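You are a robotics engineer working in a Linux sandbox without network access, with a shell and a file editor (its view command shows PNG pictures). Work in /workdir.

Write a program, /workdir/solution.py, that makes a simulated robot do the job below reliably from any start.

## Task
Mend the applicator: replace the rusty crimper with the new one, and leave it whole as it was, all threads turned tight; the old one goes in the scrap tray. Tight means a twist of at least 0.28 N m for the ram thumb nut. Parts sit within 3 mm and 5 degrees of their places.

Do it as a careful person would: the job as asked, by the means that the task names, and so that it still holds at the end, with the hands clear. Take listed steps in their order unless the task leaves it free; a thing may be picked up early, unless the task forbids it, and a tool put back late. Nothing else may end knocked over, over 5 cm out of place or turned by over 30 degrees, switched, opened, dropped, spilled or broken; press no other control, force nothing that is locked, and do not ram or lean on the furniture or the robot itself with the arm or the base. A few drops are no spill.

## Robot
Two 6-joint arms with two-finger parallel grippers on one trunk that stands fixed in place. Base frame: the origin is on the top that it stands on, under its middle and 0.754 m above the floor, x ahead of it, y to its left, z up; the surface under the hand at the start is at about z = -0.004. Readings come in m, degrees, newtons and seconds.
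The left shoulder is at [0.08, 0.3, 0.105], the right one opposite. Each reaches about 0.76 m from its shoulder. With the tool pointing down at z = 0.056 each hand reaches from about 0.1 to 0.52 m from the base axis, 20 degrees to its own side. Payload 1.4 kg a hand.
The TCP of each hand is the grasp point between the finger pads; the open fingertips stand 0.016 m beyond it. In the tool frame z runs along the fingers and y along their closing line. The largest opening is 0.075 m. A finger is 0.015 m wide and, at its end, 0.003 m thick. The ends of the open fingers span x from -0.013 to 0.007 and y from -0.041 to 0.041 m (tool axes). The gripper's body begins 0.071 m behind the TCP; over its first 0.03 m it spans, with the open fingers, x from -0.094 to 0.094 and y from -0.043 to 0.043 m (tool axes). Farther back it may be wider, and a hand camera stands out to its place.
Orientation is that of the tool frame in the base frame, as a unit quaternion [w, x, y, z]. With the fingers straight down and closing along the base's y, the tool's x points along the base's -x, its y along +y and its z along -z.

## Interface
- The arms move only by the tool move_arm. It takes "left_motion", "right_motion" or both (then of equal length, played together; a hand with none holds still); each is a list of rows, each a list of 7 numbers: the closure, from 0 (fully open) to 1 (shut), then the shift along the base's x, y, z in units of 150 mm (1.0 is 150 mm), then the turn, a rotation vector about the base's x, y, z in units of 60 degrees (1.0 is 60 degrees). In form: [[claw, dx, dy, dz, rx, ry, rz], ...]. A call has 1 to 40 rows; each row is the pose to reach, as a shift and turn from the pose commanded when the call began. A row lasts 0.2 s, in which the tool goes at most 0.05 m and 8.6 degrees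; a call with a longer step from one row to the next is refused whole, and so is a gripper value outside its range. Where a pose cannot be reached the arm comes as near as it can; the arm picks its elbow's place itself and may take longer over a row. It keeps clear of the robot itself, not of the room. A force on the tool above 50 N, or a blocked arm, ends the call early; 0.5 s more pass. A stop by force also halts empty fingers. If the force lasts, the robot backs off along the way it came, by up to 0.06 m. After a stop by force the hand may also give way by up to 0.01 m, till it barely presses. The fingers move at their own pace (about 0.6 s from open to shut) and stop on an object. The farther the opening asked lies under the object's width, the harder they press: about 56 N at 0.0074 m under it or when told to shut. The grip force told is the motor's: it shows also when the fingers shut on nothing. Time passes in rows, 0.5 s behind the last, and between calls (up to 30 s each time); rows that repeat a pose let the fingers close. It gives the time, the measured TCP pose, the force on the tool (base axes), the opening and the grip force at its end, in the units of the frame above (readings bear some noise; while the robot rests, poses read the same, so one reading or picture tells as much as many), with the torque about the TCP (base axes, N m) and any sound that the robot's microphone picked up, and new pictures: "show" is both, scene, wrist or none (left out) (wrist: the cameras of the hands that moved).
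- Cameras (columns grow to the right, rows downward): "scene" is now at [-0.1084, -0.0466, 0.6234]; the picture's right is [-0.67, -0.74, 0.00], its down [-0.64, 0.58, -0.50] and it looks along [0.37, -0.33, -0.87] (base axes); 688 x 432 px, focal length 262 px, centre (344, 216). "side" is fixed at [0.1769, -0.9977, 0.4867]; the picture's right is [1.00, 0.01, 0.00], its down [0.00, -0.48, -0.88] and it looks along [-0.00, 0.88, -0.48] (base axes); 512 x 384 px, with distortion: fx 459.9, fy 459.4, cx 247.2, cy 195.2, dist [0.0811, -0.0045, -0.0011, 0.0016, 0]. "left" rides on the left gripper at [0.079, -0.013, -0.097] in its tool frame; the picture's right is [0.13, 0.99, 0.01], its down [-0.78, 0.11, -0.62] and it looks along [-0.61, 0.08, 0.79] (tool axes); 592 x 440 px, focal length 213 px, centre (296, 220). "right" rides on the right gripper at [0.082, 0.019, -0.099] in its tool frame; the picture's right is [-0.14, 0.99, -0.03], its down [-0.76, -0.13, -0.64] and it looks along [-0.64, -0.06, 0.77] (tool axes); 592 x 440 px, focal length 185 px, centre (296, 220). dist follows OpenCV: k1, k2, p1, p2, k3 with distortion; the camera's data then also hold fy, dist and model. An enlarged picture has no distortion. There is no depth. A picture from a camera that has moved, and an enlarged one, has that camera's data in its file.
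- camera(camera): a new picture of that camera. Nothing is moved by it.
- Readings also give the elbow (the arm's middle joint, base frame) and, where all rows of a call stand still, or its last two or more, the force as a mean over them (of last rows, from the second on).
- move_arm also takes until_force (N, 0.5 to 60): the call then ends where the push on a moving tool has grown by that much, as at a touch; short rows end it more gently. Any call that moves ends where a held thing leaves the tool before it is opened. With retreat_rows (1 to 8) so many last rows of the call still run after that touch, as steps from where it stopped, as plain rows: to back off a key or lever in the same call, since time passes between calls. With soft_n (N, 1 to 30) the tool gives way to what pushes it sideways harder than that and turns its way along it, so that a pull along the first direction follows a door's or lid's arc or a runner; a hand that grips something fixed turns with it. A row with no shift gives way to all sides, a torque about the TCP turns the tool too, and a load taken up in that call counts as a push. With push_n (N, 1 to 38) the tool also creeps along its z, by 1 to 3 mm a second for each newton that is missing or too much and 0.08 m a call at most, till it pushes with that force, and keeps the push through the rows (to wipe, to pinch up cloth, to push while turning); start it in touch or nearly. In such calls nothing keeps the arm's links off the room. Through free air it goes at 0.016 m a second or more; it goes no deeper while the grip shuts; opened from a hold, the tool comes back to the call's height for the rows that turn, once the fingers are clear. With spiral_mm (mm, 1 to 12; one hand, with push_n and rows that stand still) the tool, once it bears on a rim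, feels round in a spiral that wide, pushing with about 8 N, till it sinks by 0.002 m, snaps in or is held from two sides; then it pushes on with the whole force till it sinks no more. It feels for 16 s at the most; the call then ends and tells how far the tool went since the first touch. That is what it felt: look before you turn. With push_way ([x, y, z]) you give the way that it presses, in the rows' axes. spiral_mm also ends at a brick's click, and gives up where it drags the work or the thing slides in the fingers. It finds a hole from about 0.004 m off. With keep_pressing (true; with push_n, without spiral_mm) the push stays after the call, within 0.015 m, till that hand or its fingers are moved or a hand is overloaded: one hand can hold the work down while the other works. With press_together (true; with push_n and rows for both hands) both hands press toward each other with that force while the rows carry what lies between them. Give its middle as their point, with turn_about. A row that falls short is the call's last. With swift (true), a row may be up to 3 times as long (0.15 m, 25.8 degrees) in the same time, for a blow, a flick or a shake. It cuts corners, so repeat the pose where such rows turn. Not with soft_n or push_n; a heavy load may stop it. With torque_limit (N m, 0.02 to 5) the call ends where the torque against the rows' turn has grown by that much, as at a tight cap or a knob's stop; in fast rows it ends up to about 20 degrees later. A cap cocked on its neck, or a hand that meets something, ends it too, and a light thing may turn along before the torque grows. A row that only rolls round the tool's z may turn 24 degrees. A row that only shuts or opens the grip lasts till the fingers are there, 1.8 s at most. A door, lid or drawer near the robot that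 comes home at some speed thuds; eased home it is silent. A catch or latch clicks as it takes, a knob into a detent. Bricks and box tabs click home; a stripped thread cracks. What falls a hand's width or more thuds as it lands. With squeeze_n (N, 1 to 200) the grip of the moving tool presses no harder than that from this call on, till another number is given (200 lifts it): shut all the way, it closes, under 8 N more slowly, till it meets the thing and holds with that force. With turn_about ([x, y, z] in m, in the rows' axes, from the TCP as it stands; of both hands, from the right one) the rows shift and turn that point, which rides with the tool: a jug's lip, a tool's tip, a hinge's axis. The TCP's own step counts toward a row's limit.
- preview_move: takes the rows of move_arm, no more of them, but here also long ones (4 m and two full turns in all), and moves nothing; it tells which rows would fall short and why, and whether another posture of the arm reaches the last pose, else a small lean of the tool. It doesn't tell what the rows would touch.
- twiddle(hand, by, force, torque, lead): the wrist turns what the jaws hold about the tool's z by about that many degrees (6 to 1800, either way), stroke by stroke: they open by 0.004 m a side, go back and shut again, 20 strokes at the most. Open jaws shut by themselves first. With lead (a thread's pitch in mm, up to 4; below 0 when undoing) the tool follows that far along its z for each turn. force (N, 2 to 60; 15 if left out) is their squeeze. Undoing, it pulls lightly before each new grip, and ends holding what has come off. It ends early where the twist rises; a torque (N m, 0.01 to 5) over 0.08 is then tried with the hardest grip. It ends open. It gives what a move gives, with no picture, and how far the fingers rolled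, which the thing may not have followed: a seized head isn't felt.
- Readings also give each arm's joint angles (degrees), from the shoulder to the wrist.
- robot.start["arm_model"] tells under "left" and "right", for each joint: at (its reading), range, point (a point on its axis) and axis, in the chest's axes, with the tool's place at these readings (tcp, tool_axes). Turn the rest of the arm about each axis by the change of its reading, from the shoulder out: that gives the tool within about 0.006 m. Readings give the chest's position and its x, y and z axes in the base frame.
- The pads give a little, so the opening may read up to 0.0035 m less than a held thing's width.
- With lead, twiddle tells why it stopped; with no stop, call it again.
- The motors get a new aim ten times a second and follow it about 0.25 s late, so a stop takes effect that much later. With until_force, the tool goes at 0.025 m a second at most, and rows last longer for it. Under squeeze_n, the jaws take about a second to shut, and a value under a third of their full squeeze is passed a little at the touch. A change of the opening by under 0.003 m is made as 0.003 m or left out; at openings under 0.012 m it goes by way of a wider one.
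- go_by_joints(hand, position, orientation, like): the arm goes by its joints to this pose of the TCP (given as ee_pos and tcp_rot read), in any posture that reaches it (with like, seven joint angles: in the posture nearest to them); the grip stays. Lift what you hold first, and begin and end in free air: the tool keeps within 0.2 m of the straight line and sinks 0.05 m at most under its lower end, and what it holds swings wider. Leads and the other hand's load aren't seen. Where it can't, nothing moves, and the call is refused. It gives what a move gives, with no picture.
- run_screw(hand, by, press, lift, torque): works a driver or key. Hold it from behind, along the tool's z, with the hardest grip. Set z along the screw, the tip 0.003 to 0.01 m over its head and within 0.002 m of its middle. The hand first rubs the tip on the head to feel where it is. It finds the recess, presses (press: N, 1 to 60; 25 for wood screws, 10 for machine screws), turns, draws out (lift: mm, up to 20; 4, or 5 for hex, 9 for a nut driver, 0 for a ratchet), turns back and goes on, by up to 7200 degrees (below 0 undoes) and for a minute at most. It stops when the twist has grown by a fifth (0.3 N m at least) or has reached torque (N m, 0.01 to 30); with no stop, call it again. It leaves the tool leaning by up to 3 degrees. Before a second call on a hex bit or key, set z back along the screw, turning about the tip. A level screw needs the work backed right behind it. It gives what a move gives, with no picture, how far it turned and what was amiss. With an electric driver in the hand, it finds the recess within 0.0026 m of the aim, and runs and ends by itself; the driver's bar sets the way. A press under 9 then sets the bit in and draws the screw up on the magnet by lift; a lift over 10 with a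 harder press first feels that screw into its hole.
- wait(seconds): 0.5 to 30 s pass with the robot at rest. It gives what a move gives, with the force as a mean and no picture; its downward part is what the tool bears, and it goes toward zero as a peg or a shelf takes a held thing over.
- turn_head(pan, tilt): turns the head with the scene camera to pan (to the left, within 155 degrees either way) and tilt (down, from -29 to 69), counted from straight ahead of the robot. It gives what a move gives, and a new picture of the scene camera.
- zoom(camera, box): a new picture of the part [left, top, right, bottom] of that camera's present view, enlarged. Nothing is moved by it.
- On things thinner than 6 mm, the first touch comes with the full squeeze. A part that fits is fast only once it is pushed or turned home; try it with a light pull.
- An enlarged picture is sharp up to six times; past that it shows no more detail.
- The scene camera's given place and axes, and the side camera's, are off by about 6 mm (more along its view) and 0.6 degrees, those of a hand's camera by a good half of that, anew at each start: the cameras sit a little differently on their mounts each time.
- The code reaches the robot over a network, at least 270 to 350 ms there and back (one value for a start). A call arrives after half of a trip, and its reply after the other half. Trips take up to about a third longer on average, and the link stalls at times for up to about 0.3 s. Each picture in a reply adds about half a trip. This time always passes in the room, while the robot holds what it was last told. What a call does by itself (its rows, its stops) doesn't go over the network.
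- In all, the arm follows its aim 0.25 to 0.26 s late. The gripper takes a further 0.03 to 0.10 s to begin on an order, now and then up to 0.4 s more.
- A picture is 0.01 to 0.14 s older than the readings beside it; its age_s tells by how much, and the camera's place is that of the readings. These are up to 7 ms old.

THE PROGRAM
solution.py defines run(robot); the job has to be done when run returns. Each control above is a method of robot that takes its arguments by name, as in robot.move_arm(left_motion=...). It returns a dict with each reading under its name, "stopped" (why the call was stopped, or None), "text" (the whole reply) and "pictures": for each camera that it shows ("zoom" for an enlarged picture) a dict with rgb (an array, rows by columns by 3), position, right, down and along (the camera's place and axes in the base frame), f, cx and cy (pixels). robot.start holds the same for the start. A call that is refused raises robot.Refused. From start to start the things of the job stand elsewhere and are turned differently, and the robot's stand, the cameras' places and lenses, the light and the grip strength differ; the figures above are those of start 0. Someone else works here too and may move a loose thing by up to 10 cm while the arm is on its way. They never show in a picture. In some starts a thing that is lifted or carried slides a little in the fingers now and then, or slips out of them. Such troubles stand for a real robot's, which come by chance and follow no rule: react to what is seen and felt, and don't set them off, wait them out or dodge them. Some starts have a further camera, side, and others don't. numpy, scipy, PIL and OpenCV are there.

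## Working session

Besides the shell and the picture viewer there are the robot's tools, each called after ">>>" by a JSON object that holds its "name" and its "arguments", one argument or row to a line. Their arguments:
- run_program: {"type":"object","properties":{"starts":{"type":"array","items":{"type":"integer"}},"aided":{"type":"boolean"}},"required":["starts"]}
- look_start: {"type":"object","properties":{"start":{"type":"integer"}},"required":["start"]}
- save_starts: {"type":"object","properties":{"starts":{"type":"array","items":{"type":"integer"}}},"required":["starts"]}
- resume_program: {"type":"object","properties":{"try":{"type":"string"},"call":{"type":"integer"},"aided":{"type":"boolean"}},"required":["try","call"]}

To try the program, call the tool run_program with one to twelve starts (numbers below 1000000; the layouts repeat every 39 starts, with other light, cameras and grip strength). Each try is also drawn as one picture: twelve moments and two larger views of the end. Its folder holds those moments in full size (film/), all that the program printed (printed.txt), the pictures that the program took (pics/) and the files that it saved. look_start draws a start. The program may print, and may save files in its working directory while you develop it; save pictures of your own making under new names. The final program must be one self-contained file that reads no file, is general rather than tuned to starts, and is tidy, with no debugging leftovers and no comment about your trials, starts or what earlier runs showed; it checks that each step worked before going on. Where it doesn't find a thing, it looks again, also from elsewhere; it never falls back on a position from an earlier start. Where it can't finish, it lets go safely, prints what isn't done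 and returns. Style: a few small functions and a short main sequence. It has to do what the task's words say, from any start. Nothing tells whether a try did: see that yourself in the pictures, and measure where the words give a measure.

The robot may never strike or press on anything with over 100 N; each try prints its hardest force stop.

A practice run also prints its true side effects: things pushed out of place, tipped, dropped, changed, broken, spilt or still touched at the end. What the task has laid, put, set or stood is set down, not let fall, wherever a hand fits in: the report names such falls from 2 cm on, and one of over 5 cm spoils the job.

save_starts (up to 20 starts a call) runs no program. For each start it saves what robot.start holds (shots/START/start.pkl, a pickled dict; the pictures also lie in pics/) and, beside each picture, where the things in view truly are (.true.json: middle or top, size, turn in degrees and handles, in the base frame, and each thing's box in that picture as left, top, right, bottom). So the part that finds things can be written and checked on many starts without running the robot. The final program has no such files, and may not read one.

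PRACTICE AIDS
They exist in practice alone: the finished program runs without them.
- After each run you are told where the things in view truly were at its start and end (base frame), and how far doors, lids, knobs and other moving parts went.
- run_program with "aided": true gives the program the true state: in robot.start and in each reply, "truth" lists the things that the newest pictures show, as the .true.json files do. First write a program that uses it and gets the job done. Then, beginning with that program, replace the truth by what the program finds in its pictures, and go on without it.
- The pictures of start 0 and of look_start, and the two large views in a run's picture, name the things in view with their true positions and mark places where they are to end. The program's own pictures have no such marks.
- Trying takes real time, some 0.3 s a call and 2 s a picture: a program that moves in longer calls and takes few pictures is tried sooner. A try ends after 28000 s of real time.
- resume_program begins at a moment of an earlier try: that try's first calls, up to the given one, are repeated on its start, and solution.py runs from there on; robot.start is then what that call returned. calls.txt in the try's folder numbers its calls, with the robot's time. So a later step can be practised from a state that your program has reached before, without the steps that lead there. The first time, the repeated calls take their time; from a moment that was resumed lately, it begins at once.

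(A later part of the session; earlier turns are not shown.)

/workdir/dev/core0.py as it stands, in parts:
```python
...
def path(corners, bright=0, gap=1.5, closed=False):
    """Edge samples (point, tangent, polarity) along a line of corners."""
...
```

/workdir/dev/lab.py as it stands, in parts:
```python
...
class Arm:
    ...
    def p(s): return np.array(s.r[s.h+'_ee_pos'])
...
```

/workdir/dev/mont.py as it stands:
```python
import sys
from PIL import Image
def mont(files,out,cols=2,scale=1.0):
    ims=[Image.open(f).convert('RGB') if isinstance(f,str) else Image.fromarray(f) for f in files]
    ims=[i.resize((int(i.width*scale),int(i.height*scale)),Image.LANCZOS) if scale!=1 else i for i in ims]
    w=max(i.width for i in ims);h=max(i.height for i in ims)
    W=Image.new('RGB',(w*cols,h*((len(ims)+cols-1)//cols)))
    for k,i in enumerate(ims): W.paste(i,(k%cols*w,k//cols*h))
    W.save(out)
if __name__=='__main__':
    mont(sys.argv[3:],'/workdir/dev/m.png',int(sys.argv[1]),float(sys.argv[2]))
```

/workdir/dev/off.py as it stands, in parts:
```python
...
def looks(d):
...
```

```bash
cd /workdir && sed -n 800,1200p dev/sol.py
```

```text
    def find_tray(self):
        for picture in self.survey(self.tray):
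            tray = spot_tray(picture, self.body[2, 3])
            if tray is not None:
                self.tray = tray
                return
        raise Trouble("the scrap tray was not found")

    def open_places(self, near, back, ahead, yaws):
        """Poses on the bare table with room for the fingers so far behind and ahead; the nearest first."""
        arm, grid = self.arm, np.arange(-450, 450, 2.)
        frame = pose((*arm.foot[:2], self.body[2, 3]))
        spots = [level(frame[:3, 3], bearing) @ pose((distance, 0, 0))
                 for bearing in range(-100, 101, 2) for distance in range(175, 340, 10)]
        spots.sort(key=lambda spot: apart(spot, near))
        spine = [(x, 0, 0) for x in np.linspace(-back, ahead, 12)]
        bearing, distance = arm.polar(self.body)
        for hand in [arm.lookout(bearing, distance + 75)] + self.lookouts(near):
            self.look_from(hand)
            bare = bare_table(arm.look(), frame, grid).astype("u1")
            base = (moved(inv(frame), self.fixed(BODY)[0][::2])[:, :2] - grid[0]) / 2
            room = 2 * cv2.distanceTransform(cv2.fillConvexPoly(bare, base.astype("i4"), 0), cv2.DIST_L2, 5)
            for yaw in yaws:
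                places = np.array([level(spot[:3, 3], yaw(heading(spot))) for spot in spots])
                u, v, _ = (np.array([moved(inv(frame) @ place, spine) for place in places]).T - grid[0]).astype(int) // 2
                yield from places[room[v, u].min(0) > 32][:24:4]
        raise Trouble("no free place was found")

    def free_place(self, part):
        """A pose on the bare table from which a part can be brought straight to its seat."""
        holds = part.holds()[:1] if part.is_nut else self.holds_for(part, self.body @ part.home)
        yaws = [lambda _, by=by: heading(self.body) + by for by in (0, 180, 90, 270)]
        for place in self.open_places(self.body, *((0, 0) if part.is_nut else (14, part.reach - 20)), yaws):
            if any(self.can_handle(part, place, hold) for hold in holds) and (
                    not self.held or self.can_handle(part, place, self.hold)):
                return place

    def gets_to(self, hand, opening):
        """Whether the hand gets to a pose from above, with some room, and keeps clear of the applicator."""
        solids = self.fixed(BODY) + self.fixed(STUDS) + [s for p in self.parts if p.mounted for s in p.solids()]
        tops = np.vstack([lines(solid[1::2], gap=4)[:, :3] for solid in solids])
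        fingers = [moved(raised(hand, 5), s) for s in finger_shape(opening).solids]
        if hidden(tops, hand[:3, 3] - [0, 0, 1e4], fingers, 3).any():
            return False
        inward = pose((self.arm.foot - hand[:3, 3]) * [5, 5, 0] / self.arm.polar(hand)[1])
        return self.arm.reaches([raised(hand, 45), raised(hand, -3), inward @ hand], opening)

    def can_handle(self, part, at, hold):
        return self.gets_to(at @ hold, part.opening(hold))

    def holds_for(self, part, goal):
        return [hold for hold in part.holds() if goal is None or self.can_handle(part, goal, hold)]

    def choose_hold(self, part, holds):
        return next((hold for hold in holds if self.can_handle(part, part.pose, hold)), None)

    def holding(self):
        return -3.5 < self.arm.gap - self.held.width < 2.5

    def check_load(self):
        part = self.held
        if part and not self.holding():
            if not part.mounted:
                part.pose, part.lost = self.arm.hand @ inv(self.hold), True
            self.let_go()
            raise Trouble(f"the {part.name} is not between the fingers")

    def close_on(self, part, hold):
        self.arm.grip(0)
        self.held, self.hold, self.arm.load = part, hold, part.solids(inv(hold))
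        part.mounted &= self.holding()
        self.check_load()

    def let_go(self):
        self.arm.grip(self.held.width + 14)
        self.held, self.arm.load = None, []

    def measure_hold(self):
        """See how the part sits between the fingers."""
        part, hand = self.held, self.arm.hand
        guess, self.arm.load = hand @ inv(self.hold), []
        picture = self.arm.look(part.solids(guess), 40 if part.is_nut else 15)
        match = best_of(picture.fit(part.shape, guess, self.IN_HAND, reach) for reach in (2, 4, 8))
        if match.support > .5:
            self.hold = inv(match.pose) @ hand
        self.arm.load = part.solids(inv(self.hold))
        return match.support > .5

    def take(self, part, hold):
        """Grasp a part, if it still lies as it was seen and the fingers get round it; tells whether it did."""
        arm, expected, face = self.arm, part.pose, part.face
        arm.opening = part.opening(hold)
        self.travel(raised(expected @ hold, 30))
        if not (part.mounted or self.sight(part) and part.face == face and norm(difference(part.pose, expected)) < 12):
            return False
        hand = part.pose @ hold
        arm.slide(raised(hand, 14))
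        arm.settle(raised(hand, 0 if part.mounted else 12))
        if not part.mounted:
            arm.slide(hand, 3)
        if difference(arm.hand, hand)[2] > 5:
            self.drag(part)
            return False
        hold = inv(part.pose) @ arm.hand
        if not part.is_nut:    # the pads turn a plate square to themselves
            hold[:3, :3] = level((0, 0, 0), 90 - (heading(hold) + 90) % 180)[:3, :3] @ hold[:3, :3]
        self.close_on(part, hold)
        return True

    def drag(self, part):
        """Draw a part that cannot be grasped as it lies toward the open table, with the fingertips on it."""
        arm, corners, part.lost = self.arm, np.vstack(part.shape.solids), True
        top = moved(part.pose, (corners.min(0) + corners.max(0)) * [.5, .5, 1]) + [0, 0, FINGERTIP]
        goal = next(self.open_places(pose(top), 0, 0, [float]))
        way = pose((goal[:3, 3] - [*top[:2], part.pose[2, 3]]) * min(1, 60 / apart(goal, pose(top))))
        hands = [pointing_down(top, heading(self.body) + yaw) for yaw in (180, 0, 270, 225, 315, 135, 45)]
        hand = next((hand for hand in hands if self.gets_to(hand, 0)), None)
        if hand is None:
            raise Trouble(f"the {part.name} is out of reach")
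        arm.opening = 0
        self.travel(raised(hand, 20))
        arm.settle(raised(hand, 10), 1.5)
        arm.follow([arm.aim_for(T) for T in (raised(hand, -8), raised(way @ hand, -8), raised(way @ hand, 25))], 5)

    def turn_over(self, nut):
        """Stand the held nut upright by quarter turns: take it leaning one way, and set it down leaning the other."""
        def leaning(by):
            return pose(turn=(0, by, 0)) @ pointing_down((0, 0, 14), 180)

        places = self.open_places(self.body, 95, 95, [lambda bearing: bearing + 90, lambda bearing: bearing - 90])
        self.set_down(next(place for place in places if all(
            self.can_handle(nut, place, hold) for hold in (self.hold, raised(leaning(35), 5), raised(leaning(-35), 12)))))
        for _ in range(4):
            pivot = pose(nut.shape.solids[0].mean(0))
            if nut.face and not nut.lost and self.take(nut, pivot @ leaning(35)):
                self.release(nut.pose @ pose((0, 0, 13), (0, -70, 0)) @ inv(pivot))
                nut.face -= 1

    def fetch(self, part, goal):
        """Get hold of a part so that it can be brought to the goal; if need be, lay it better first."""
        for _ in range(6):
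            if part.lost:
                self.find(part)
            plain = hold = self.choose_hold(part, self.holds_for(part, goal))
            if plain is None and part.mounted:
                raise Trouble(f"the {part.name} is out of reach")
            if plain is None:
                hold = self.choose_hold(part, part.awkward_holds(self.arm.polar(part.pose)[0]))
            if hold is None:
                self.drag(part)
            elif self.take(part, hold):
                if part.face:
                    self.turn_over(part)
                elif hold is not plain:
                    self.set_down(self.free_place(part))
                else:
                    return
        raise Trouble(f"the {part.name} could not be grasped")

    def release(self, place):
        """Lower the held part till it bears, and let it go."""
        arm, hand = self.arm, place @ self.hold
        self.travel(raised(hand, 14))
        arrived = arm.slide(raised(hand, -1), 4)
        self.check_load()
        if not arrived or difference(arm.hand, hand)[2] > 12:
            raise Trouble(f"something is in the way of the {self.held.name}")
        self.let_go()
        arm.slide(raised(hand, 30), 12)

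    def set_down(self, place):
        """Put the held part down, and see that it lies there."""
        part = self.held
        self.release(place)
        part.pose = place
        if not self.sight(part):
            raise Trouble(f"the {part.name} does not lie where it was put")


# ---------------------------------------------------------------- the job

class Repair(Bench):
    """The steps of the repair. Each can be begun anew after a mishap."""
    # Twists in N m as the wrist reads them, with its own friction: a nut that has come down,
    # one that is tight, and one that is tight with a good margin.
    SEATED, TIGHT, FIRM = .24, .42, .55

    def see_body(self):
        """The applicator's pose as the camera sees it from here."""
        picture = self.arm.look(self.fixed(BODY))
        match = picture.fit(sized(BODY, self.scale), self.body, [1, 1, 1, .3, .3, .3], 3, self.fixed(STACK))
        return level(match.pose[:3, 3], heading(match.pose)) if match.support > .75 else self.body

    def rise_of(self, part):
        """How far above its seat the camera sees a part on the studs; None if it is not there."""
        seat = self.see_body() @ part.home
        picture = self.arm.look(part.solids(seat), 25)
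        screens = self.fixed(STUDS) + [s for n in self.nuts if n.mounted and n is not part for s in n.solids()]
        match = best_of(picture.fit(part.shape, raised(seat, z), [.5, .5, 4, .5, .5, 1], 2, screens)
                        for z in np.arange(0, self.over_studs(part, 0), 3))
        return match.pose[2, 3] - seat[2, 3] if match.support > .5 else None

    def lift_off(self, part):
        """Draw the held part straight up off the studs."""
        hand, top = self.arm.hand, self.over_studs(part, 0)
        self.arm.slide(raised(hand, top + 10), 5)
        part.mounted = self.arm.hand[2, 3] < hand[2, 3] + top + 2
        self.check_load()
        if part.mounted:
            self.arm.slide(hand)
            self.let_go()
            raise Trouble(f"the {part.name} does not come off")

    def lower_on(self, part, depth):
        """Lead the held part onto the studs, down to so far above its seat."""
        arm, top = self.arm, self.over_studs(part, 0)
        self.travel(raised(self.body @ part.home @ self.hold, top + 10))
        for nudge in ((0, 0), (0, 0), (1.5, 0), (-1.5, 0)):
            if not self.measure_hold() or tilt(self.hold) > 12:
                break
            hand = self.see_body() @ part.home @ pose((*nudge, 0)) @ self.hold
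            arm.settle(raised(hand, top + 4), .7)
            arm.slide(raised(hand, top - 7), 2)
            self.check_load()
            if arm.hand[2, 3] < hand[2, 3] + top - 3.5:
                arm.slide(raised(hand, depth - 3), 4)
                self.check_load()
                if arm.hand[2, 3] < hand[2, 3] + depth + 3:
                    part.pose, part.mounted = self.body @ part.home, True
                    return
            else:    # it stands on the studs' tips, which tells how high it sits in the fingers
                self.hold = raised(self.hold, arm.hand[2, 3] - hand[2, 3] - top)
            arm.slide(raised(self.body @ part.home @ self.hold, top + 8))
            self.check_load()
        self.set_down(self.free_place(part))
        raise Trouble(f"the {part.name} did not go onto the studs")

    def stroke(self, nut, rise, rolls):
        """Poses of the hand round a nut on its stud, at these angles of the wrist."""
        seat = raised(self.body @ nut.home, np.clip(rise, 0, THREAD))
        return [level(seat[:3, 3], self.arm.polar(seat)[0] + roll) @ nut.holds()[0] for roll in rolls]

    def widest_stroke(self, nut):
        """The angles, anticlockwise, through which the wrist has room to turn a nut."""
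        for span in range(224, 31, -32):
            for first in range(-112, 113 - span, 16):
                rolls = np.arange(first, first + span + 1, NOTCH)
                hands = [raised(hand, -3) for hand in self.stroke(nut, 0, rolls[::4])]
                if self.arm.reaches(hands, nut.opening(hands[0])):
                    return rolls
        raise Trouble("there is no room to turn the thumb nut")

    def turn(self, hands, pace=8.5, **options):
        """Turn the hand through these poses; gives the number of the one that it got to."""
        arm = self.arm
        ways = hands[::-max(1, int(pace / NOTCH))][::-1]
        arm.follow([arm.aim_for(hand) for hand in ways], turn=pace, swift=pace > 8.5, **options)
        return nearest(hands, arm.hand)

    def grip_anew(self, nut, hands):
        """Let go of a nut on its stud, and take it again at the beginning of this stroke."""
        self.let_go()
        self.turn(hands[nearest(hands, self.arm.hand)::-1], 25)
        self.arm.settle(hands[0], 1.2)
        self.close_on(nut, self.hold)

    def unscrew(self, nut):
        """Undo a nut stroke by stroke, till a light pull lifts it."""
        arm, rolls, turns = self.arm, self.widest_stroke(nut), 0
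        hands = self.stroke(nut, 0, rolls)
        arm.opening = nut.opening(hands[0])
        self.travel(raised(hands[0], 28))
        arm.settle(raised(hands[0], 20), 2)
        arm.settle(hands[0], 1.2)
        self.close_on(nut, nut.holds()[0])
        while turns < THREAD / PITCH + 4:
            nut.free_turns = turns
            turns += max(self.turn(hands), 4) * NOTCH / 360
            if turns > 2.5 and self.holding():
                before = arm.hand
                self.hold = inv(raised(self.body @ nut.home, THREAD)) @ before
                arm.slide(raised(before, 11))
                if arm.hand[2, 3] > before[2, 3] + 7 and self.holding():
                    arm.slide(raised(before, 25))
                    nut.mounted = False
                    return self.check_load()
                if self.holding():
                    arm.slide(before)
            hands = self.stroke(nut, turns * PITCH, rolls)
            self.grip_anew(nut, hands)
        self.let_go()
        raise Trouble("the thumb nut does not come off")

    def is_tight(self, twists):
        """Whether these readings show a firm twist, or one that is tight where the pads slip before that."""
        strained = sum(twist > self.SEATED for twist in twists)
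        return sum(twist > np.interp(strained, [12, 30], [self.FIRM, self.TIGHT]) for twist in twists) >= 2

    def feel_round(self, hands, twists):
        """Turn step by step and note the twist, till it is tight or the grip shifts; gives how far it got."""
        at, last = 0, len(hands) - 1
        while at < last and not self.is_tight(twists):
            strained = max(twists[-6:], default=0) > self.SEATED
            at = min(last, at + (1 if strained else 4))
            self.turn([hands[at]], 2.5 if strained else 8.5)
            twists.append(self.arm.read("ft_torque")[2])
            if not self.holding() or apart(self.arm.hand, hands[at]) > 4:
                break
        return at

    def screw_down(self, nut, rolls):
        """Run the held nut down its stud; tells whether it got tight."""
        hands = [self.body @ nut.home @ level((0, 0, THREAD - 3), roll - rolls[len(rolls) // 2]) @ self.hold
                 for roll in rolls[len(rolls) // 2:]]
        turns, twists = 0, []
        while turns < THREAD / PITCH + 4:
            free = turns + len(hands) * NOTCH / 360 < nut.free_turns
            at = self.turn(hands, torque_limit=self.FIRM) if free else 0
            turns += (at + self.feel_round(hands[at:], twists)) * NOTCH / 360
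            if self.is_tight(twists):
                return True
            hands = self.stroke(nut, THREAD - turns * PITCH, rolls)
            self.grip_anew(nut, hands)
        return False

    def pick_up(self, part, goal=None):
        """Get a part into the hand and clear of the applicator."""
        if self.held is part:
            return
        if part.lost:
            self.find(part)
        if part.mounted and part.is_nut:
            return self.unscrew(part)
        self.fetch(part, goal)
        if part.mounted:
            self.lift_off(part)

    def lay_aside(self, part):
        place = self.free_place(part)
        self.pick_up(part, place)
        if part.is_nut:
            self.hold = level((0, 0, 0), 180 - heading(self.hold)) @ self.hold
        self.set_down(place)

    def tray_below(self):
        """Whether the tray is still where it was seen."""
        picture = self.arm.look()
        spots = moved(self.tray, lines(oblong(-60, 60, -32, 32), 0, gap=4)[:, :3])
        spots = spots[picture.shows(spots)]
        return len(spots) < 10 or is_red(picture.colours(picture.pixels(spots)[None])).mean() > .75

    def scrap(self, part):
        """Lay a part into the scrap tray, and see that it lies inside."""
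        self.pick_up(part)
        self.find_tray()
        middle = pose((17 * self.scale, 0, 0))
        places = [self.tray @ level((0, 0, 0), yaw + half) @ inv(middle) for yaw in (0, 20, -20) for half in (0, 180)]
        place = next((p for p in places if self.can_handle(part, p, self.hold)), None)
        if place is None:
            raise Trouble("the scrap tray is out of reach")
        self.travel(raised(place @ self.hold, 50))
        if not self.tray_below():
            raise Trouble("the scrap tray is not where it was")
        self.set_down(place)
        self.find_tray()
        if np.any(abs(inv(self.tray) @ part.pose @ middle)[:2, 3] > 28):
            raise Trouble(f"the {part.name} does not lie in the tray")

    def mount(self, part):
        """Put a part back on the studs, a nut turned tight, and see that it sits on its seat."""
        seat = self.body @ part.home
        self.pick_up(part, None if part.is_nut else seat)
        if part.is_nut:
            rolls = self.widest_stroke(part)[::-1]
            midway = inv(seat) @ self.stroke(part, 0, rolls)[len(rolls) // 2]
            self.hold = level((0, 0, 0), heading(midway) - heading(self.hold)) @ self.hold
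        self.lower_on(part, THREAD * part.is_nut)
        tight = not part.is_nut or self.screw_down(part, rolls)
        self.let_go()
        self.arm.slide(raised(self.arm.hand, 28), 12)
        rise = self.rise_of(part)
        if not tight or rise is None or rise > 2:
            raise Trouble(f"the {part.name} is not home")

    def withdraw(self):
        """Put down what is still held, and take the hand out of the way."""
        if self.held and not self.held.mounted:
            with suppress(Trouble):
                persist(lambda: self.held and self.set_down(self.free_place(self.held)))
        if self.held:
            self.let_go()
        self.travel(self.arm.lookout(self.arm.polar(self.body)[0] + 45, 200, 160))


def persist(action, *things):
    """Do a step, and begin it anew if it goes wrong."""
    for left in range(4, -1, -1):
        try:
            return action(*things)
        except Trouble as trouble:
            if not left:
```

```bash
cd /workdir && sed -n 1200,1230p dev/sol.py; echo ------; cat dev/whole.py; echo ------; cat dev/drops2.py; echo ------; cat dev/wrap.py; echo -----; cat dev/tt.sh dev/tr.sh dev/v.py; ls runs | tail -20
```

```text
            if not left:
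                raise
            print(f"Trying again: {trouble}.")


def run(robot):
    job = None
    try:
        sides = ["left", "right"][::1 if robot.start["head pan, tilt"][0] > 0 else -1]
        arms = [Arm(robot, side) for side in sides]
        job = Repair(*persist(lambda: calibrate(*find_applicator(arms))))
        job.find(job.new)
        job.find_tray()
        for part in job.nuts + job.plates:
            persist(job.lay_aside, part)
        persist(job.scrap, job.rusty)
        for part in [job.new] + job.plates[::-1] + job.nuts:
            persist(job.mount, part)
        print("The applicator is mended.")
    except (Trouble, robot.Refused) as trouble:
        print(f"The repair is not finished: {trouble}.")
    if job:
        job.withdraw()
------
import sys; sys.path.insert(0,'/workdir/dev')
import wrap
def run(robot): wrap.whole(robot)
------
import sys,os; sys.path.insert(0,'/workdir/dev')
from wrap import *
import wrap
def run(robot):
    seed=int(os.getcwd().split('start')[-1].split('_')[0]);rng=np.random.default_rng(seed)
    done=set();_travel=Bench.travel
    def travel(job,hand):
        arm=job.arm;part=job.held
        if part and id(part) not in done and apart(arm.hand,job.body@part.home)<8 and apart(hand,arm.hand)>30:
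            done.add(id(part))
            d=hand[:3,3]-arm.hand[:3,3];d[2]=0;d/=norm(d);off=rng.choice([5,10,15,20] if part.is_nut else [5,12,20,28,40,46]);start=arm.hand
            a=arm.aim_for(start); b=arm.aim_for(pose(d*off)@start); c=arm.aim_for(pose(d*(off+10)+[0,0,3])@start)
            rows=arm.rows(between(a,b,14,8),0)[arm.side+'_motion']+arm.rows([c,c],75)[arm.side+'_motion']
            arm.reply=arm.robot.move_arm(**{arm.side+'_motion':rows});arm.aim=arm.told if arm.reply['stopped'] else c;arm.opening=75
            log('DROPPED',part.name,off,brief(arm.reply)[:100])
            return job.check_load()
        return _travel(job,hand)
    Bench.travel=travel
    wrap.whole(robot)
------
import sys,pickle,time,functools; sys.path.insert(0,'/workdir/dev')
import numpy as np, cv2, sol
from sol import *
from lab import Rec,things
np.set_printoptions(precision=1,suppress=True,linewidth=220)
TAG=[''];LOG=open('trace.txt','w',buffering=1);R=[None];DEPTH=[0];T0=time.time()
def log(*a): print(f'{R[0].n-1:4d}'+'  '*DEPTH[0],*a,file=LOG)
_look=Arm.look
def look(self,*a,**k):
    p=_look(self,*a,**k); p.n=self.robot.n-1
    with open('looks.pkl','ab') as f: pickle.dump(dict(n=p.n,camera=p.camera,screens=p.screens,hand=p.camera@inv(self.mount),tag=TAG[0]),f)
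    return p
Arm.look=look
def keep(arm,name,**more):
    d=dict(arm.__dict__);d.pop('robot');d['lens']=dict(d['lens']);d['reply']={k:v for k,v in d['reply'].items() if k!='pictures'};pickle.dump((d,more),open(name+'.pkl','wb'))
def back(robot,f):
    R[0]=robot
    d,more=pickle.load(open(f,'rb'));arm=Arm.__new__(Arm);arm.__dict__.update(d);arm.robot=robot;return arm,more
def keepjob(job):
    if R[0].n<2: return
    d=dict(job.__dict__);d.pop('arm');keep(job.arm,f'job{R[0].n-1}',**d)
def backjob(robot,f):
    arm,d=back(robot,f);job=Repair.__new__(Repair);job.__dict__.update(d);job.arm=arm;return job
def brief(r): return ' | '.join(l for l in r['text'].split('\n') if not l.startswith(('left_','right_','chest','head','clock','left joints','right joints','stops so far')))
def state(arm,ref=None): return f"{'' if ref is None else difference(arm.hand,ref)} F{arm.read('force')} Tz{arm.read('ft_torque')[2]} gap{arm.gap:.1f}"
def say(arm,tag,ref=None): print(tag,arm.robot.n-1,'t',arm.reply['clock'],state(arm,ref),brief(arm.reply))
def rel(s,T): return None if T is None else as_step(inv(s.body)@T)
def holdtxt(h): return f'{h[:3,3]} yaw {heading(h):.1f} tilt {tilt(h):.1f}'
def trace(cls,name,after=None,enter=False):
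    if not hasattr(cls,name): return
    f=getattr(cls,name)
    @functools.wraps(f)
    def g(s,*a,**k):
        nm=name+' '+' '.join(x.name for x in a if isinstance(x,Part));old=TAG[0]
        if cls is not Arm and cls is not Picture: TAG[0]=nm
        if enter:
            if DEPTH[0]==0 and isinstance(s,Bench): keepjob(s)
            log('>',nm,'t',s.arm.reply['clock'],'real',int(time.time()-T0));DEPTH[0]+=1
        try: r=f(s,*a,**k)
        except Trouble as e: log('!!',nm,e);raise
        finally: DEPTH[0]-=enter;TAG[0]=old
        t=after and after(s,r,*a)
        if t: log(nm,t)
        return r
    setattr(cls,name,g)
FITS=[]
trace(Picture,'fit',lambda s,r,*a:FITS.append(r.support))
def top(n): return '%.2f'%max(FITS[-n:])
trace(Arm,'follow',lambda s,r,*a:brief(s.reply)[:200].strip())
trace(Arm,'slide',lambda s,r,h,*a:state(s,h) if TAG[0].startswith(('lower_on','release','take','unscrew','lift_off','pull')) else None)
trace(Arm,'settle',lambda s,r,h,*a:state(s,h) if not TAG[0].startswith('grip_anew') else None)
trace(Bench,'spot',lambda s,r,p,pic,ar,rad,*a:(rad<50 or r.support>.5) and f'r{rad} {r.support:.2f} face {r[2]} {rel(s,r.pose)}')
trace(Bench,'find_tray',lambda s,r:str(rel(s,s.tray)),True)
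trace(Bench,'free_place',lambda s,r,*a:str(rel(s,r)))
trace(Bench,'close_on',lambda s,r,*a:f'gap {s.arm.gap-a[0].width:.1f} {holdtxt(s.hold)}' if not TAG[0].startswith('grip_anew') else None)
trace(Bench,'measure_hold',lambda s,r,*a:f'{top(3)} {holdtxt(s.hold)}')
trace(Repair,'see_body',lambda s,r:f'{top(1)} {rel(s,r)}')
trace(Repair,'rise_of',lambda s,r,*a:f'{r and round(r,1)} '+' '.join('%.2f'%x for x in FITS[-int(np.ceil(s.over_studs(a[0],0)/3)):][:4]))
trace(Repair,'turn',lambda s,r,h,*a:f'{r}/{len(h)-1} {state(s.arm,h[-1])}' if not TAG[0].startswith(('grip_anew','feel')) and r<len(h)-2 else None)
trace(Repair,'feel_round',lambda s,r,h,tw:r and f'{r}/{len(h)-1} {state(s.arm,h[r])} '+' '.join('%d'%(100*t) for t in tw[-16:]))
trace(Repair,'widest_stroke',lambda s,r,*a:f'{r[0]}..{r[-1]} free {a[0].free_turns:.2f}')
trace(Repair,'tray_below',lambda s,r:str(r))
trace(Bench,'choose_hold',lambda s,r,*a:'None' if r is None else holdtxt(r))
trace(Repair,'grip_anew')
trace(Bench,'confirm',lambda s,r,*a:str(r))
for n in('find','fetch','set_down','drag','turn_over'): trace(Bench,n,None,True)
for n in('lift_off','lower_on','unscrew','screw_down','lay_aside','scrap','mount','withdraw'): trace(Repair,n,None,True)
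def begin(robot):
    R[0]=Rec(robot);return R[0]
_cal=sol.calibrate
def cal(arm,*a):
    arm,body,k=_cal(arm,*a);log(arm.side,'body',body[:3,3],round(heading(body),1),'k %.3f'%k,'off',arm.offsets,'stand',as_step(arm.stand)[3:5],'sag',arm.sag[1:3]*2500);return arm,body,k
sol.calibrate=cal
def whole(robot):
    import shutil;shutil.copy('/workdir/dev/sol.py','sol_used.py')
    sol.run(begin(robot));print('real',int(time.time()-T0))
-----
#!/bin/bash
# tt.sh RUN a b : compact trace between calls a and b
awk -v a=$2 -v b=$3 '$1>=a && $1<=b' /workdir/runs/$1/trace.txt | sed -E 's/ +/ /g; s/\[ /[/g; s/ t [0-9.]+ real [0-9]+//; s/ Tz[-0-9.]+//; s/thumb nut/nut/g; s/outer punch/punch/g; s/([0-9])\.[0-9]?([] ])/\1\2/g; s/ +\]/]/g' | cut -c1-130
#!/bin/bash
# tr.sh RUN [before] : show context of troubles
awk -v B=${2:-8} '{a[NR]=$0} /!!/ && !(p) {for(i=NR-B;i<=NR;i++) if(i>last) print substr(a[i],1,170); last=NR; print "--"} {p=/!!/}' /workdir/runs/$1/trace.txt
"""v.py RUN n n n ... : show the looks at these calls"""
import sys; sys.path.insert(0,'/workdir/dev')
from off import *
P={p.n:p for p in looks(sys.argv[1])};ims=[]
for a in sys.argv[2:]:
    im=P[int(a)].rgb if a.isdigit() else cv2.imread(glob.glob(f'/workdir/runs/{sys.argv[1]}/film/{a[1:]}_*')[0])[:,:,::-1]
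    im=cv2.resize(im,(400,297),interpolation=cv2.INTER_AREA).copy();cv2.putText(im,a,(2,14),0,.5,(0,255,0),1);ims.append(im)
show(ims,4)
021_start37
021_start38
021_start9
022_start100
022_start101
022_start102
022_start103
022_start104
022_start105
023_start105
024_start106
024_start107
024_start108
024_start109
024_start110
024_start111
025_start112
025_start113
025_start114
025_start115
```

```bash
cd /workdir && grep -n "DROPPED\|!!" runs/025_start114/trace.txt | cut -c1-150; tail -60 runs/025_start114/trace.txt | cut -c1-140; ls runs/025_start114 | head -40; ls runs/025_start114/film
```

```text
30:  93     DROPPED thumb nut 5 
31:  94     !! set_down  the thumb nut is not between the fingers
32:  94   !! lay_aside thumb nut the thumb nut is not between the fingers
78: 190     DROPPED thumb nut 15 heard: thud
79: 191     !! set_down  the thumb nut is not between the fingers
80: 191   !! lay_aside thumb nut the thumb nut is not between the fingers
228: 304     DROPPED clamp plate 46 
229: 305     !! set_down  the clamp plate is not between the fingers
230: 305   !! lay_aside clamp plate the clamp plate is not between the fingers
263: 343     DROPPED outer punch 5 
264: 344     !! set_down  the outer punch is not between the fingers
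265: 344   !! lay_aside outer punch the outer punch is not between the fingers
298: 384     DROPPED blue spacer 5 
299: 385     !! set_down  the blue spacer is not between the fingers
300: 385   !! lay_aside blue spacer the blue spacer is not between the fingers
333: 437     DROPPED rusty crimper 20 
334: 438     !! find_tray  the rusty crimper is not between the fingers
335: 438   !! scrap rusty crimper the rusty crimper is not between the fingers
579: 560     !! find rusty crimper the rusty crimper was not found
580: 560   !! scrap rusty crimper the rusty crimper was not found
830: 679     !! find rusty crimper the rusty crimper was not found
831: 679   !! scrap rusty crimper the rusty crimper was not found
1066: 809     !! find rusty crimper the rusty crimper was not found
1067: 809   !! scrap rusty crimper the rusty crimper was not found
1318: 943     !! find rusty crimper the rusty crimper was not found
1319: 943   !! scrap rusty crimper the rusty crimper was not found
 912     spot rusty crimper r72 0.59 face 0 [-230.1  101.7   11.7   -0.    -0.  -150.7]
 912     spot rusty crimper r72 0.69 face 0 [-193.6   36.4   -6.     0.    -0.  -146.2]
 912     spot rusty crimper r72 0.62 face 1 [-163.3  210.7    1.7    0.     0.    -8.8]
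 912     spot rusty crimper r72 0.61 face 1 [-70.6 216.5   1.4  -0.   -0.    4.4]
 912     spot rusty crimper r72 0.51 face 0 [ 74.1 193.8   8.    0.    0.  177.5]
 912     spot rusty crimper r72 0.51 face 0 [  73.4  208.1   -0.1    4.1  -16.4 -176.6]
 913     spot rusty crimper r40 0.47 face 0 [-196.8   42.7  -18.4    0.     0.  -145.7]
 913     confirm rusty crimper False
 914     spot rusty crimper r40 0.46 face 1 [-182.8  238.4    0.6   -0.    -0.   -10.7]
 914     confirm rusty crimper False
 915     spot rusty crimper r40 0.44 face 1 [-67.  233.4   0.9   0.   -0.  -12.2]
 915     confirm rusty crimper False
 916     spot rusty crimper r72 0.62 face 0 [-222.5    5.    12.8    0.     0.    28. ]
 916     spot rusty crimper r72 0.56 face 0 [-308.5   68.1    1.3   -0.     0.    29.1]
 916     spot rusty crimper r72 0.69 face 0 [-189.    32.     5.7   -0.    -0.  -146.3]
 917     spot rusty crimper r40 0.45 face 0 [-191.9   42.5  -11.5    0.     0.  -146.7]
 917     confirm rusty crimper False
 918     spot rusty crimper r40 0.48 face 0 [-186.    28.6    8.    -0.    -0.  -149.7]
 918     confirm rusty crimper False
 919     spot rusty crimper r40 0.43 face 0 [-306.5   66.     3.7   -0.1   -0.    29.5]
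 919     confirm rusty crimper False
 921     spot rusty crimper r72 0.63 face 0 [-268.5   -3.3   -1.6   -0.     0.    20.8]
 921     spot rusty crimper r72 0.57 face 0 [-183.8   22.2   12.4    0.    -0.  -149.3]
 922     spot rusty crimper r40 0.35 face 0 [-259.6  -11.3    1.7    0.    -0.    35.7]
 922     confirm rusty crimper False
 923     spot rusty crimper r40 0.43 face 0 [-180.7   20.2   18.     0.     0.  -145.7]
 923     confirm rusty crimper False
 924     spot rusty crimper r72 0.68 face 1 [-218.8   10.6    1.     0.     0.    29.4]
 924     spot rusty crimper r72 0.62 face 1 [-264.3   87.1    1.     0.     0.    29.3]
 924     spot rusty crimper r72 0.62 face 0 [-182.7   24.3   13.     0.    -0.  -142.5]
 925     spot rusty crimper r40 0.67 face 1 [-220.9   12.3    1.1   -0.     0.    29. ]
 927     spot rusty crimper r40 0.47 face 0 [-185.4   39.5   -1.7    0.    -0.  -145.5]
 929     spot rusty crimper r40 0.48 face 0 [-194.4   41.9  -12.3    0.1   -0.  -148.2]
 929     confirm rusty crimper False
 930     spot rusty crimper r40 0.21 face 1 [-289.3  114.1   -0.3    0.1    0.    28.7]
 930     confirm rusty crimper False
 931     spot rusty crimper r40 0.46 face 0 [-188.4   33.2    2.8    0.    -0.  -148.3]
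 931     confirm rusty crimper False
 935     spot rusty crimper r72 0.59 face 1 [-219.9   10.8    1.     0.     0.    29.1]
 935     spot rusty crimper r72 0.61 face 1 [-232.8  104.5    1.3   -0.     0.1 -151. ]
 935     spot rusty crimper r72 0.69 face 0 [-186.5   24.6    9.8    0.    -0.  -149.2]
 935     spot rusty crimper r72 0.56 face 0 [-151.7   67.6    1.     0.    -0.  -136.4]
 936     spot rusty crimper r40 0.45 face 0 [-185.4   22.8   16.8   -0.     0.  -151. ]
 936     confirm rusty crimper False
 937     spot rusty crimper r40 0.53 face 1 [-231.7  106.7    1.     0.    -0.  -151.6]
 937     confirm rusty crimper False
 938     spot rusty crimper r40 0.50 face 0 [-190.3   25.3    5.4    0.     0.  -154.2]
 938     confirm rusty crimper False
 939     spot rusty crimper r72 0.57 face 0 [-248.6   -2.8    0.2    0.     0.    31.7]
 939     spot rusty crimper r72 0.70 face 1 [-262.7   88.     1.3    0.1    0.    28.8]
 939     spot rusty crimper r72 0.58 face 0 [-179.    33.9    8.4   -0.    -0.  -147.1]
 940     spot rusty crimper r40 0.46 face 1 [-227.5  108.9    1.     0.    -0.  -151.6]
 940     confirm rusty crimper False
 941     spot rusty crimper r40 0.41 face 0 [-180.6   32.7    7.2    0.    -0.  -148.7]
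 941     confirm rusty crimper False
 942     spot rusty crimper r40 0.50 face 0 [-220.5   21.3   -7.2    0.    -0.  -151.4]
 942     confirm rusty crimper False
 943     !! find rusty crimper the rusty crimper was not found
 943   !! scrap rusty crimper the rusty crimper was not found
 943 > withdraw  t 1980.2 real 1881
calls.txt
film
film.png
job136.pkl
job191.pkl
job26.pkl
job286.pkl
job305.pkl
job31.pkl
job329.pkl
job33.pkl
job344.pkl
job368.pkl
job385.pkl
job430.pkl
job438.pkl
job560.pkl
job679.pkl
job809.pkl
job94.pkl
job943.pkl
log.pkl
looks.pkl
pics
printed.txt
sol_used.py
solution.py
trace.txt
00_0s.png
01_60s.png
02_128s.png
03_181s.png
04_290s.png
05_454s.png
06_706s.png
07_925s.png
08_1139s.png
09_1333s.png
10_1653s.png
11_1998s.png
```

```bash
cd /workdir && dev/tt.sh 025_start114 437 470 | grep -v confirm | head -60; python - <<'E'
import sys; sys.path.insert(0,'dev')
from off import *
print([(p.n,p.tag) for p in looks('025_start114') if 437<p.n<470])
E
```

```text
 437 DROPPED rusty crimper 20 
 438 !! find_tray the rusty crimper is not between the fingers
 438 !! scrap rusty crimper the rusty crimper is not between the fingers
 438 > scrap rusty crimper
 438 > find rusty crimper
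 441 spot rusty crimper r72 0.67 face 0 [-251 -10 10 -0 -0 23]
 441 spot rusty crimper r72 0.53 face 1 [-205 119 1 -0 0 -51]
 441 spot rusty crimper r72 0.69 face 0 [-184 35 0 0 -0 -148]
 441 spot rusty crimper r72 0.54 face 1 [-191 95 0 -0 -0 -59]
 441 spot rusty crimper r72 0.58 face 0 [-70 234 10 -0 -0 -19]
 441 spot rusty crimper r72 0.61 face 1 [-65 243 0 0 -0 -17]
 441 spot rusty crimper r72 0.54 face 0 [79 -126 3 0 -0 160]
 442 spot rusty crimper r40 0.54 face 0 [-195 39 -11 0 0 -147]
 443 spot rusty crimper r40 0.52 face 0 [-261 -13 5 0 -0 28]
 444 spot rusty crimper r40 0.00 face None None
 445 spot rusty crimper r72 0.62 face 0 [-235 12 -4 0 0 -155]
 445 spot rusty crimper r72 0.56 face 0 [-219 125 3 0 0 -43]
 445 spot rusty crimper r72 0.69 face 0 [-180 32 5 0 -0 -148]
 445 spot rusty crimper r72 0.52 face 1 [-173 79 1 0 0 128]
 445 spot rusty crimper r72 0.64 face 0 [-72 230 13 0 0 -18]
 445 spot rusty crimper r72 0.54 face 0 [79 -126 3 0 -0 160]
 445 spot rusty crimper r72 0.55 face 0 [78 207 -0 -0 -0 -175]
 446 spot rusty crimper r40 0.52 face 0 [-190 36 -4 0 0 -147]
 447 spot rusty crimper r40 0.00 face None None
 448 spot rusty crimper r40 0.50 face 0 [-193 38 -8 -0 -0 -147]
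 449 spot rusty crimper r72 0.74 face 0 [-253 -9 8 0 -0 23]
 449 spot rusty crimper r72 0.54 face 0 [-214 120 9 -0 -0 -43]
 449 spot rusty crimper r72 0.73 face 0 [-180 32 7 0 -0 -148]
 449 spot rusty crimper r72 0.57 face 0 [-175 62 2 0 -0 117]
 449 spot rusty crimper r72 0.51 face 0 [78 -117 5 12 -3 166]
 450 spot rusty crimper r40 0.51 face 0 [-260 -13 7 0 0 28]
 451 spot rusty crimper r40 0.54 face 0 [-189 35 -1 0 0 -147]
 452 spot rusty crimper r40 0.56 face 0 [-196 44 -9 0 -0 -142]
 454 spot rusty crimper r72 0.78 face 0 [-218 2 15 0 0 29]
 454 spot rusty crimper r72 0.58 face 1 [-235 104 1 0 -0 -151]
 454 spot rusty crimper r72 0.54 face 0 [-143 31 -1 -0 0 126]
 454 spot rusty crimper r72 0.51 face 0 [-176 69 -6 -0 0 124]
 455 spot rusty crimper r40 0.42 face 0 [-184 28 9 -0 -0 -150]
 456 spot rusty crimper r40 0.10 face 1 [-234 95 1 0 -0 -149]
 457 spot rusty crimper r40 0.50 face 0 [-186 37 -0 0 0 -151]
 459 spot rusty crimper r72 0.62 face 1 [-223 9 1 -0 -0 28]
 459 spot rusty crimper r72 0.56 face 0 [-233 97 12 -0 0 -155]
 459 spot rusty crimper r72 0.74 face 0 [-184 35 1 0 0 -148]
 459 spot rusty crimper r72 0.53 face 0 [-177 71 -0 0 -0 126]
 459 spot rusty crimper r72 0.51 face 1 [-69 218 0 0 0 4]
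 459 spot rusty crimper r72 0.52 face 0 [96 106 -3 6 -68 -164]
 459 spot rusty crimper r72 0.62 face 0 [102 201 8 -0 0 -174]
 460 spot rusty crimper r40 0.48 face 0 [-173 32 11 -0 -0 -148]
 461 spot rusty crimper r40 0.46 face 0 [-189 37 -1 -0 -0 -147]
 462 spot rusty crimper r40 0.55 face 0 [77 206 1 -1 -11 -173]
 464 spot rusty crimper r72 0.57 face 0 [-254 4 -2 0 -0 21]
 464 spot rusty crimper r72 0.57 face 0 [-234 97 12 -0 -0 -150]
 464 spot rusty crimper r72 0.61 face 0 [-199 32 -5 0 0 -146]
 464 spot rusty crimper r72 0.65 face 1 [-69 215 1 -0 0 4]
 464 spot rusty crimper r72 0.59 face 1 [57 320 1 0 0 -21]
 464 spot rusty crimper r72 0.81 face 0 [119 317 0 -0 0 168]
 464 spot rusty crimper r72 0.55 face 0 [212 208 1 -0 0 175]
 464 spot rusty crimper r72 0.66 face 0 [230 285 10 -0 -0 -173]
 465 spot rusty crimper r40 0.00 face None None
 466 spot rusty crimper r40 0.00 face None None
[(441, 'find rusty crimper'), (442, 'confirm rusty crimper'), (443, 'confirm rusty crimper'), (444, 'confirm rusty crimper'), (445, 'find rusty crimper'), (446, 'confirm rusty crimper'), (447, 'confirm rusty crimper'), (448, 'confirm rusty crimper'), (449, 'find rusty crimper'), (450, 'confirm rusty crimper'), (451, 'confirm rusty crimper'), (452, 'confirm rusty crimper'), (454, 'find rusty crimper'), (455, 'confirm rusty crimper'), (456, 'confirm rusty crimper'), (457, 'confirm rusty crimper'), (458, 'find rusty crimper'), (459, 'find rusty crimper'), (460, 'confirm rusty crimper'), (461, 'confirm rusty crimper'), (462, 'confirm rusty crimper'), (464, 'find rusty crimper'), (465, 'confirm rusty crimper'), (466, 'confirm rusty crimper'), (467, 'confirm rusty crimper'), (468, 'find rusty crimper'), (469, 'confirm rusty crimper')]
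```

View /workdir/runs/025_start114/film.png

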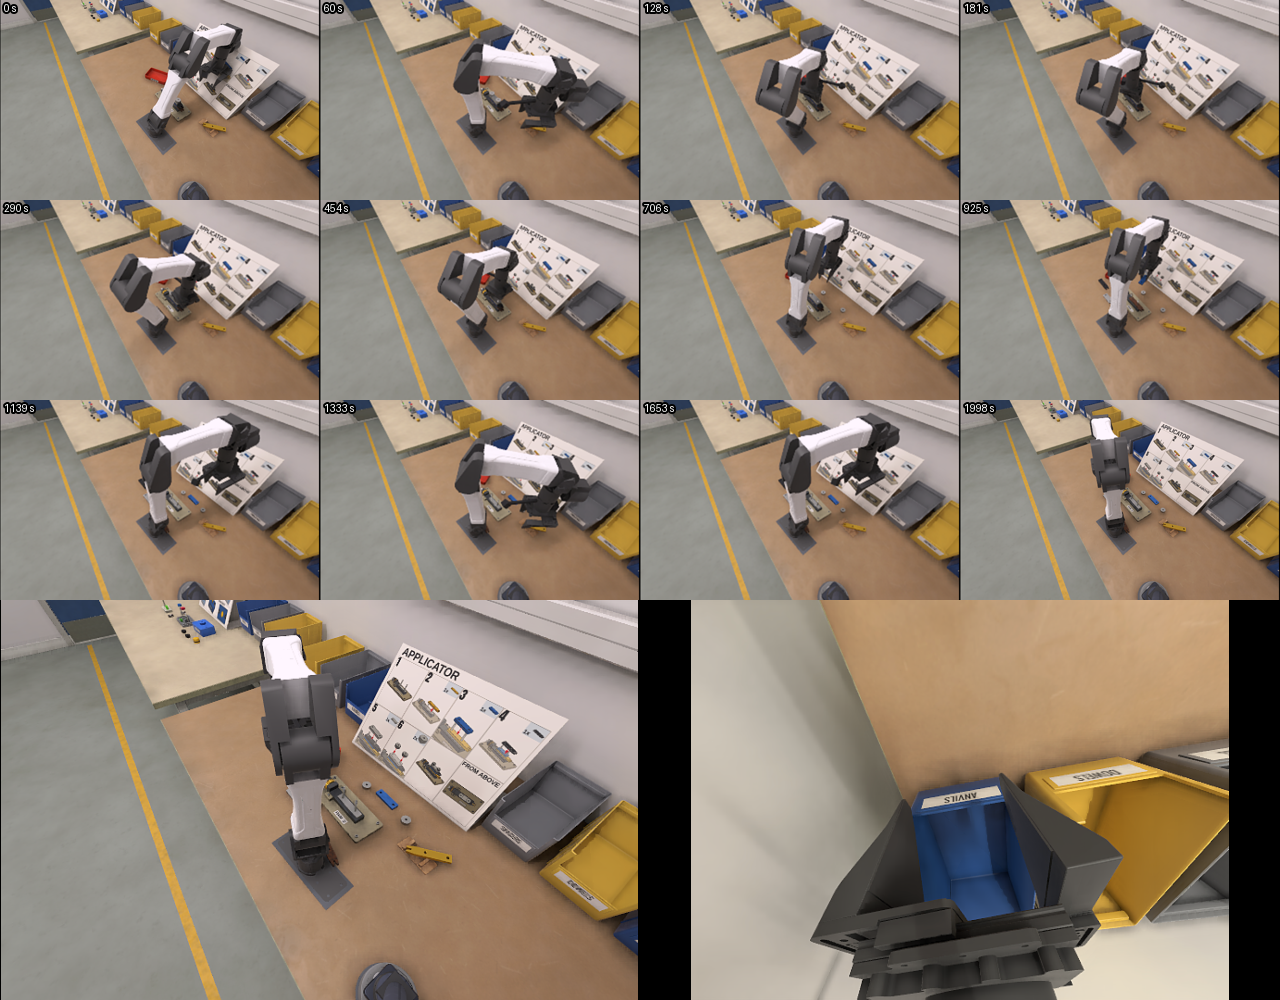

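```bash
cd /workdir; grep -n "DROPPED\|!!\|drag" runs/025_start113/trace.txt | cut -c1-150 | head -20; dev/tt.sh 025_start113 95 175 | grep -v "r72" | head -70
```

```text
28:  86     DROPPED thumb nut 10 heard: thud
29:  87     !! set_down  the thumb nut is not between the fingers
30:  87   !! lay_aside thumb nut the thumb nut is not between the fingers
104: 149     > drag thumb nut t 337.1 real 274
122: 178     > drag thumb nut t 409.9 real 320
141: 206     > drag thumb nut t 479.1 real 360
163: 242     > drag thumb nut t 552.6 real 405
165: 250     !! fetch thumb nut the thumb nut could not be grasped
166: 250   !! lay_aside thumb nut the thumb nut could not be grasped
188: 273     > drag thumb nut t 624.6 real 448
208: 302     > drag thumb nut t 698.1 real 493
228: 331     > drag thumb nut t 771.3 real 536
281: 493     DROPPED thumb nut 5 
282: 494     !! set_down  the thumb nut is not between the fingers
283: 494   !! lay_aside thumb nut the thumb nut is not between the fingers
589: 654     > drag thumb nut t 1457.9 real 1050
590: 656       !! drag thumb nut the thumb nut is out of reach
591: 656     !! fetch thumb nut the thumb nut is out of reach
592: 656   !! lay_aside thumb nut the thumb nut is out of reach
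613: 676     > drag thumb nut t 1491.0 real 1072
 96 spot nut r40 0.82 face 2 [-17 181 5 -0 -0 -146]
 98 spot nut r40 0.90 face 2 [-13 181 5 -0 -0 -146]
 98 confirm nut False
 99 spot nut r40 0.61 face 0 [357 322 1 0 -0 -146]
 99 confirm nut False
 100 spot nut r40 0.50 face 1 [101 258 1 0 0 5]
 100 confirm nut False
 103 spot nut r40 0.69 face 0 [-8 156 14 0 -0 -3]
 105 spot nut r40 0.84 face 2 [-17 182 5 -0 0 -3]
 107 spot nut r40 0.84 face 2 [-15 185 1 0 0 -3]
 107 confirm nut False
 108 spot nut r40 0.60 face 0 [357 323 1 -0 -0 -3]
 108 confirm nut False
 109 spot nut r40 0.71 face 0 [333 290 17 0 -0 -3]
 111 spot nut r40 0.67 face 0 [307 302 12 -0 0 -3]
 113 spot nut r40 0.72 face 0 [347 335 6 -3 -2 -3]
 113 confirm nut False
 116 spot nut r40 0.84 face 2 [-15 174 9 -0 -0 -2]
 118 spot nut r40 0.87 face 2 [-18 185 1 0 0 -2]
 120 spot nut r40 0.89 face 2 [-15 184 1 0 0 -2]
 120 confirm nut False
 121 spot nut r40 0.18 face 1 [61 183 1 0 -0 174]
 121 confirm nut False
 122 spot nut r40 0.58 face 2 [101 248 12 -0 0 -2]
 122 confirm nut False
 125 spot nut r40 0.87 face 2 [-18 185 1 0 0 -2]
 127 spot nut r40 0.75 face 0 [-13 180 1 -0 -0 -2]
 127 confirm nut True
 127 > fetch nut
 133 choose_hold nut [-3 0 20] yaw 180 tilt 0.0
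 135 spot nut r40 0.73 face 2 [-18 184 1 -0 -0 -2]
 141 choose_hold nut [-3 0 18] yaw 180 tilt 0.0
 143 spot nut r40 0.71 face 2 [-18 184 1 -0 0 -2]
 148 settle [-1 -0 0 0 0 0] F[-1 -1 3] gap38.9
 149 > drag nut
 157 settle [0 0 1 -0 -0 0] F[-0 -0 0] gap0.0
 158 > find nut
 162 spot nut r40 0.89 face 2 [-18 185 1 0 0 -3]
 164 spot nut r40 0.90 face 2 [-16 185 1 0 0 -3]
 164 confirm nut True
 170 choose_hold nut [-3 0 18] yaw 180 tilt 0.0
 172 spot nut r40 0.75 face 2 [-18 184 1 -0 0 -3]
```

```bash
cd /workdir; sed -n '144,160p' runs/025_start113/calls.txt | cut -c1-160; python dev/v.py 025_start113 143 162 172 164 2>&1 | tail -3; python - <<'E'
import sys; sys.path.insert(0,'dev')
from lab import loadrun
import inspect, lab
print(inspect.getsource(lab.Rec)); print(inspect.getsource(loadrun))
E
cat dev/mv.py
```

```text
144 319.9 s move_arm
145 323.6 s move_arm
146 327.3 s move_arm
147 331.0 s move_arm
148 334.6 s move_arm
149 337.1 s move_arm
150 342.6 s move_arm
151 344.3 s move_arm
152 344.7 s camera
153 345.4 s preview_move
154 350.8 s move_arm
155 354.7 s move_arm
156 358.4 s move_arm
157 362.1 s move_arm
158 367.6 s move_arm
159 372.9 s move_arm
160 374.6 s move_arm
class Rec:
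    """records all calls"""
    def __init__(s,robot,keep=True):
        s.__dict__['r']=robot; s.__dict__['f']=open('log.pkl','wb'); s.__dict__['n']=0
        s.dump('start',{},robot.start)
    def dump(s,name,kw,r):
        q=dict(r); q['pictures']={c:{a:b for a,b in p.items() if a!='rgb'} for c,p in r.get('pictures',{}).items()}
        pickle.dump((s.n,name,kw,q),s.f); s.f.flush(); s.__dict__['n']+=1
    def __getattr__(s,name):
        a=getattr(s.r,name)
        if name in('start','Refused'): return a
        def call(**kw):
            r=a(**kw); s.dump(name,kw,r); return r
        return call

def loadrun(d):
    """log with pictures attached (by order)"""
    L=load(d); fs=[f for f in sorted(glob.glob(d+'/pics/*.png'),key=lambda f:int(f.split('/')[-1].split('_')[0])) if not f.split('/')[-1].startswith('000_')]
    i=0
    for n,name,kw,r in L[1:]:
        for c in r['pictures']:
            r['pictures'][c]['file']=fs[i]; i+=1
    assert i==len(fs),(i,len(fs))
    return L

"""mv.py RUN a b : hand (applicator frame) after each move"""
from off import *
d=sorted(glob.glob(f'/workdir/runs/{sys.argv[1]}*'),key=len)[0];L=load(d)
a,m=pickle.load(open(sorted(glob.glob(d+'/job*.pkl'))[0],'rb'));arm=Arm.__new__(Arm);arm.__dict__.update(a)
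for n,name,kw,r in L[int(sys.argv[2]):int(sys.argv[3])+1]:
    if name=='move_arm':
        arm.reply=r;h=inv(m['body'])@arm.hand
        print(n,len(kw[arm.side+'_motion']),h[:3,3].round(1),'yaw %.0f tilt %.1f'%(heading(h),tilt(h)),arm.joints.round(0),arm.read('force'),'gap %.1f'%arm.gap,' '.join(l[:150] for l in r['text'].split('\n') if 'reach' in l or 'stopped' in l))
    elif name=='preview_move': print(n,'  ',r['text'][:130])
```

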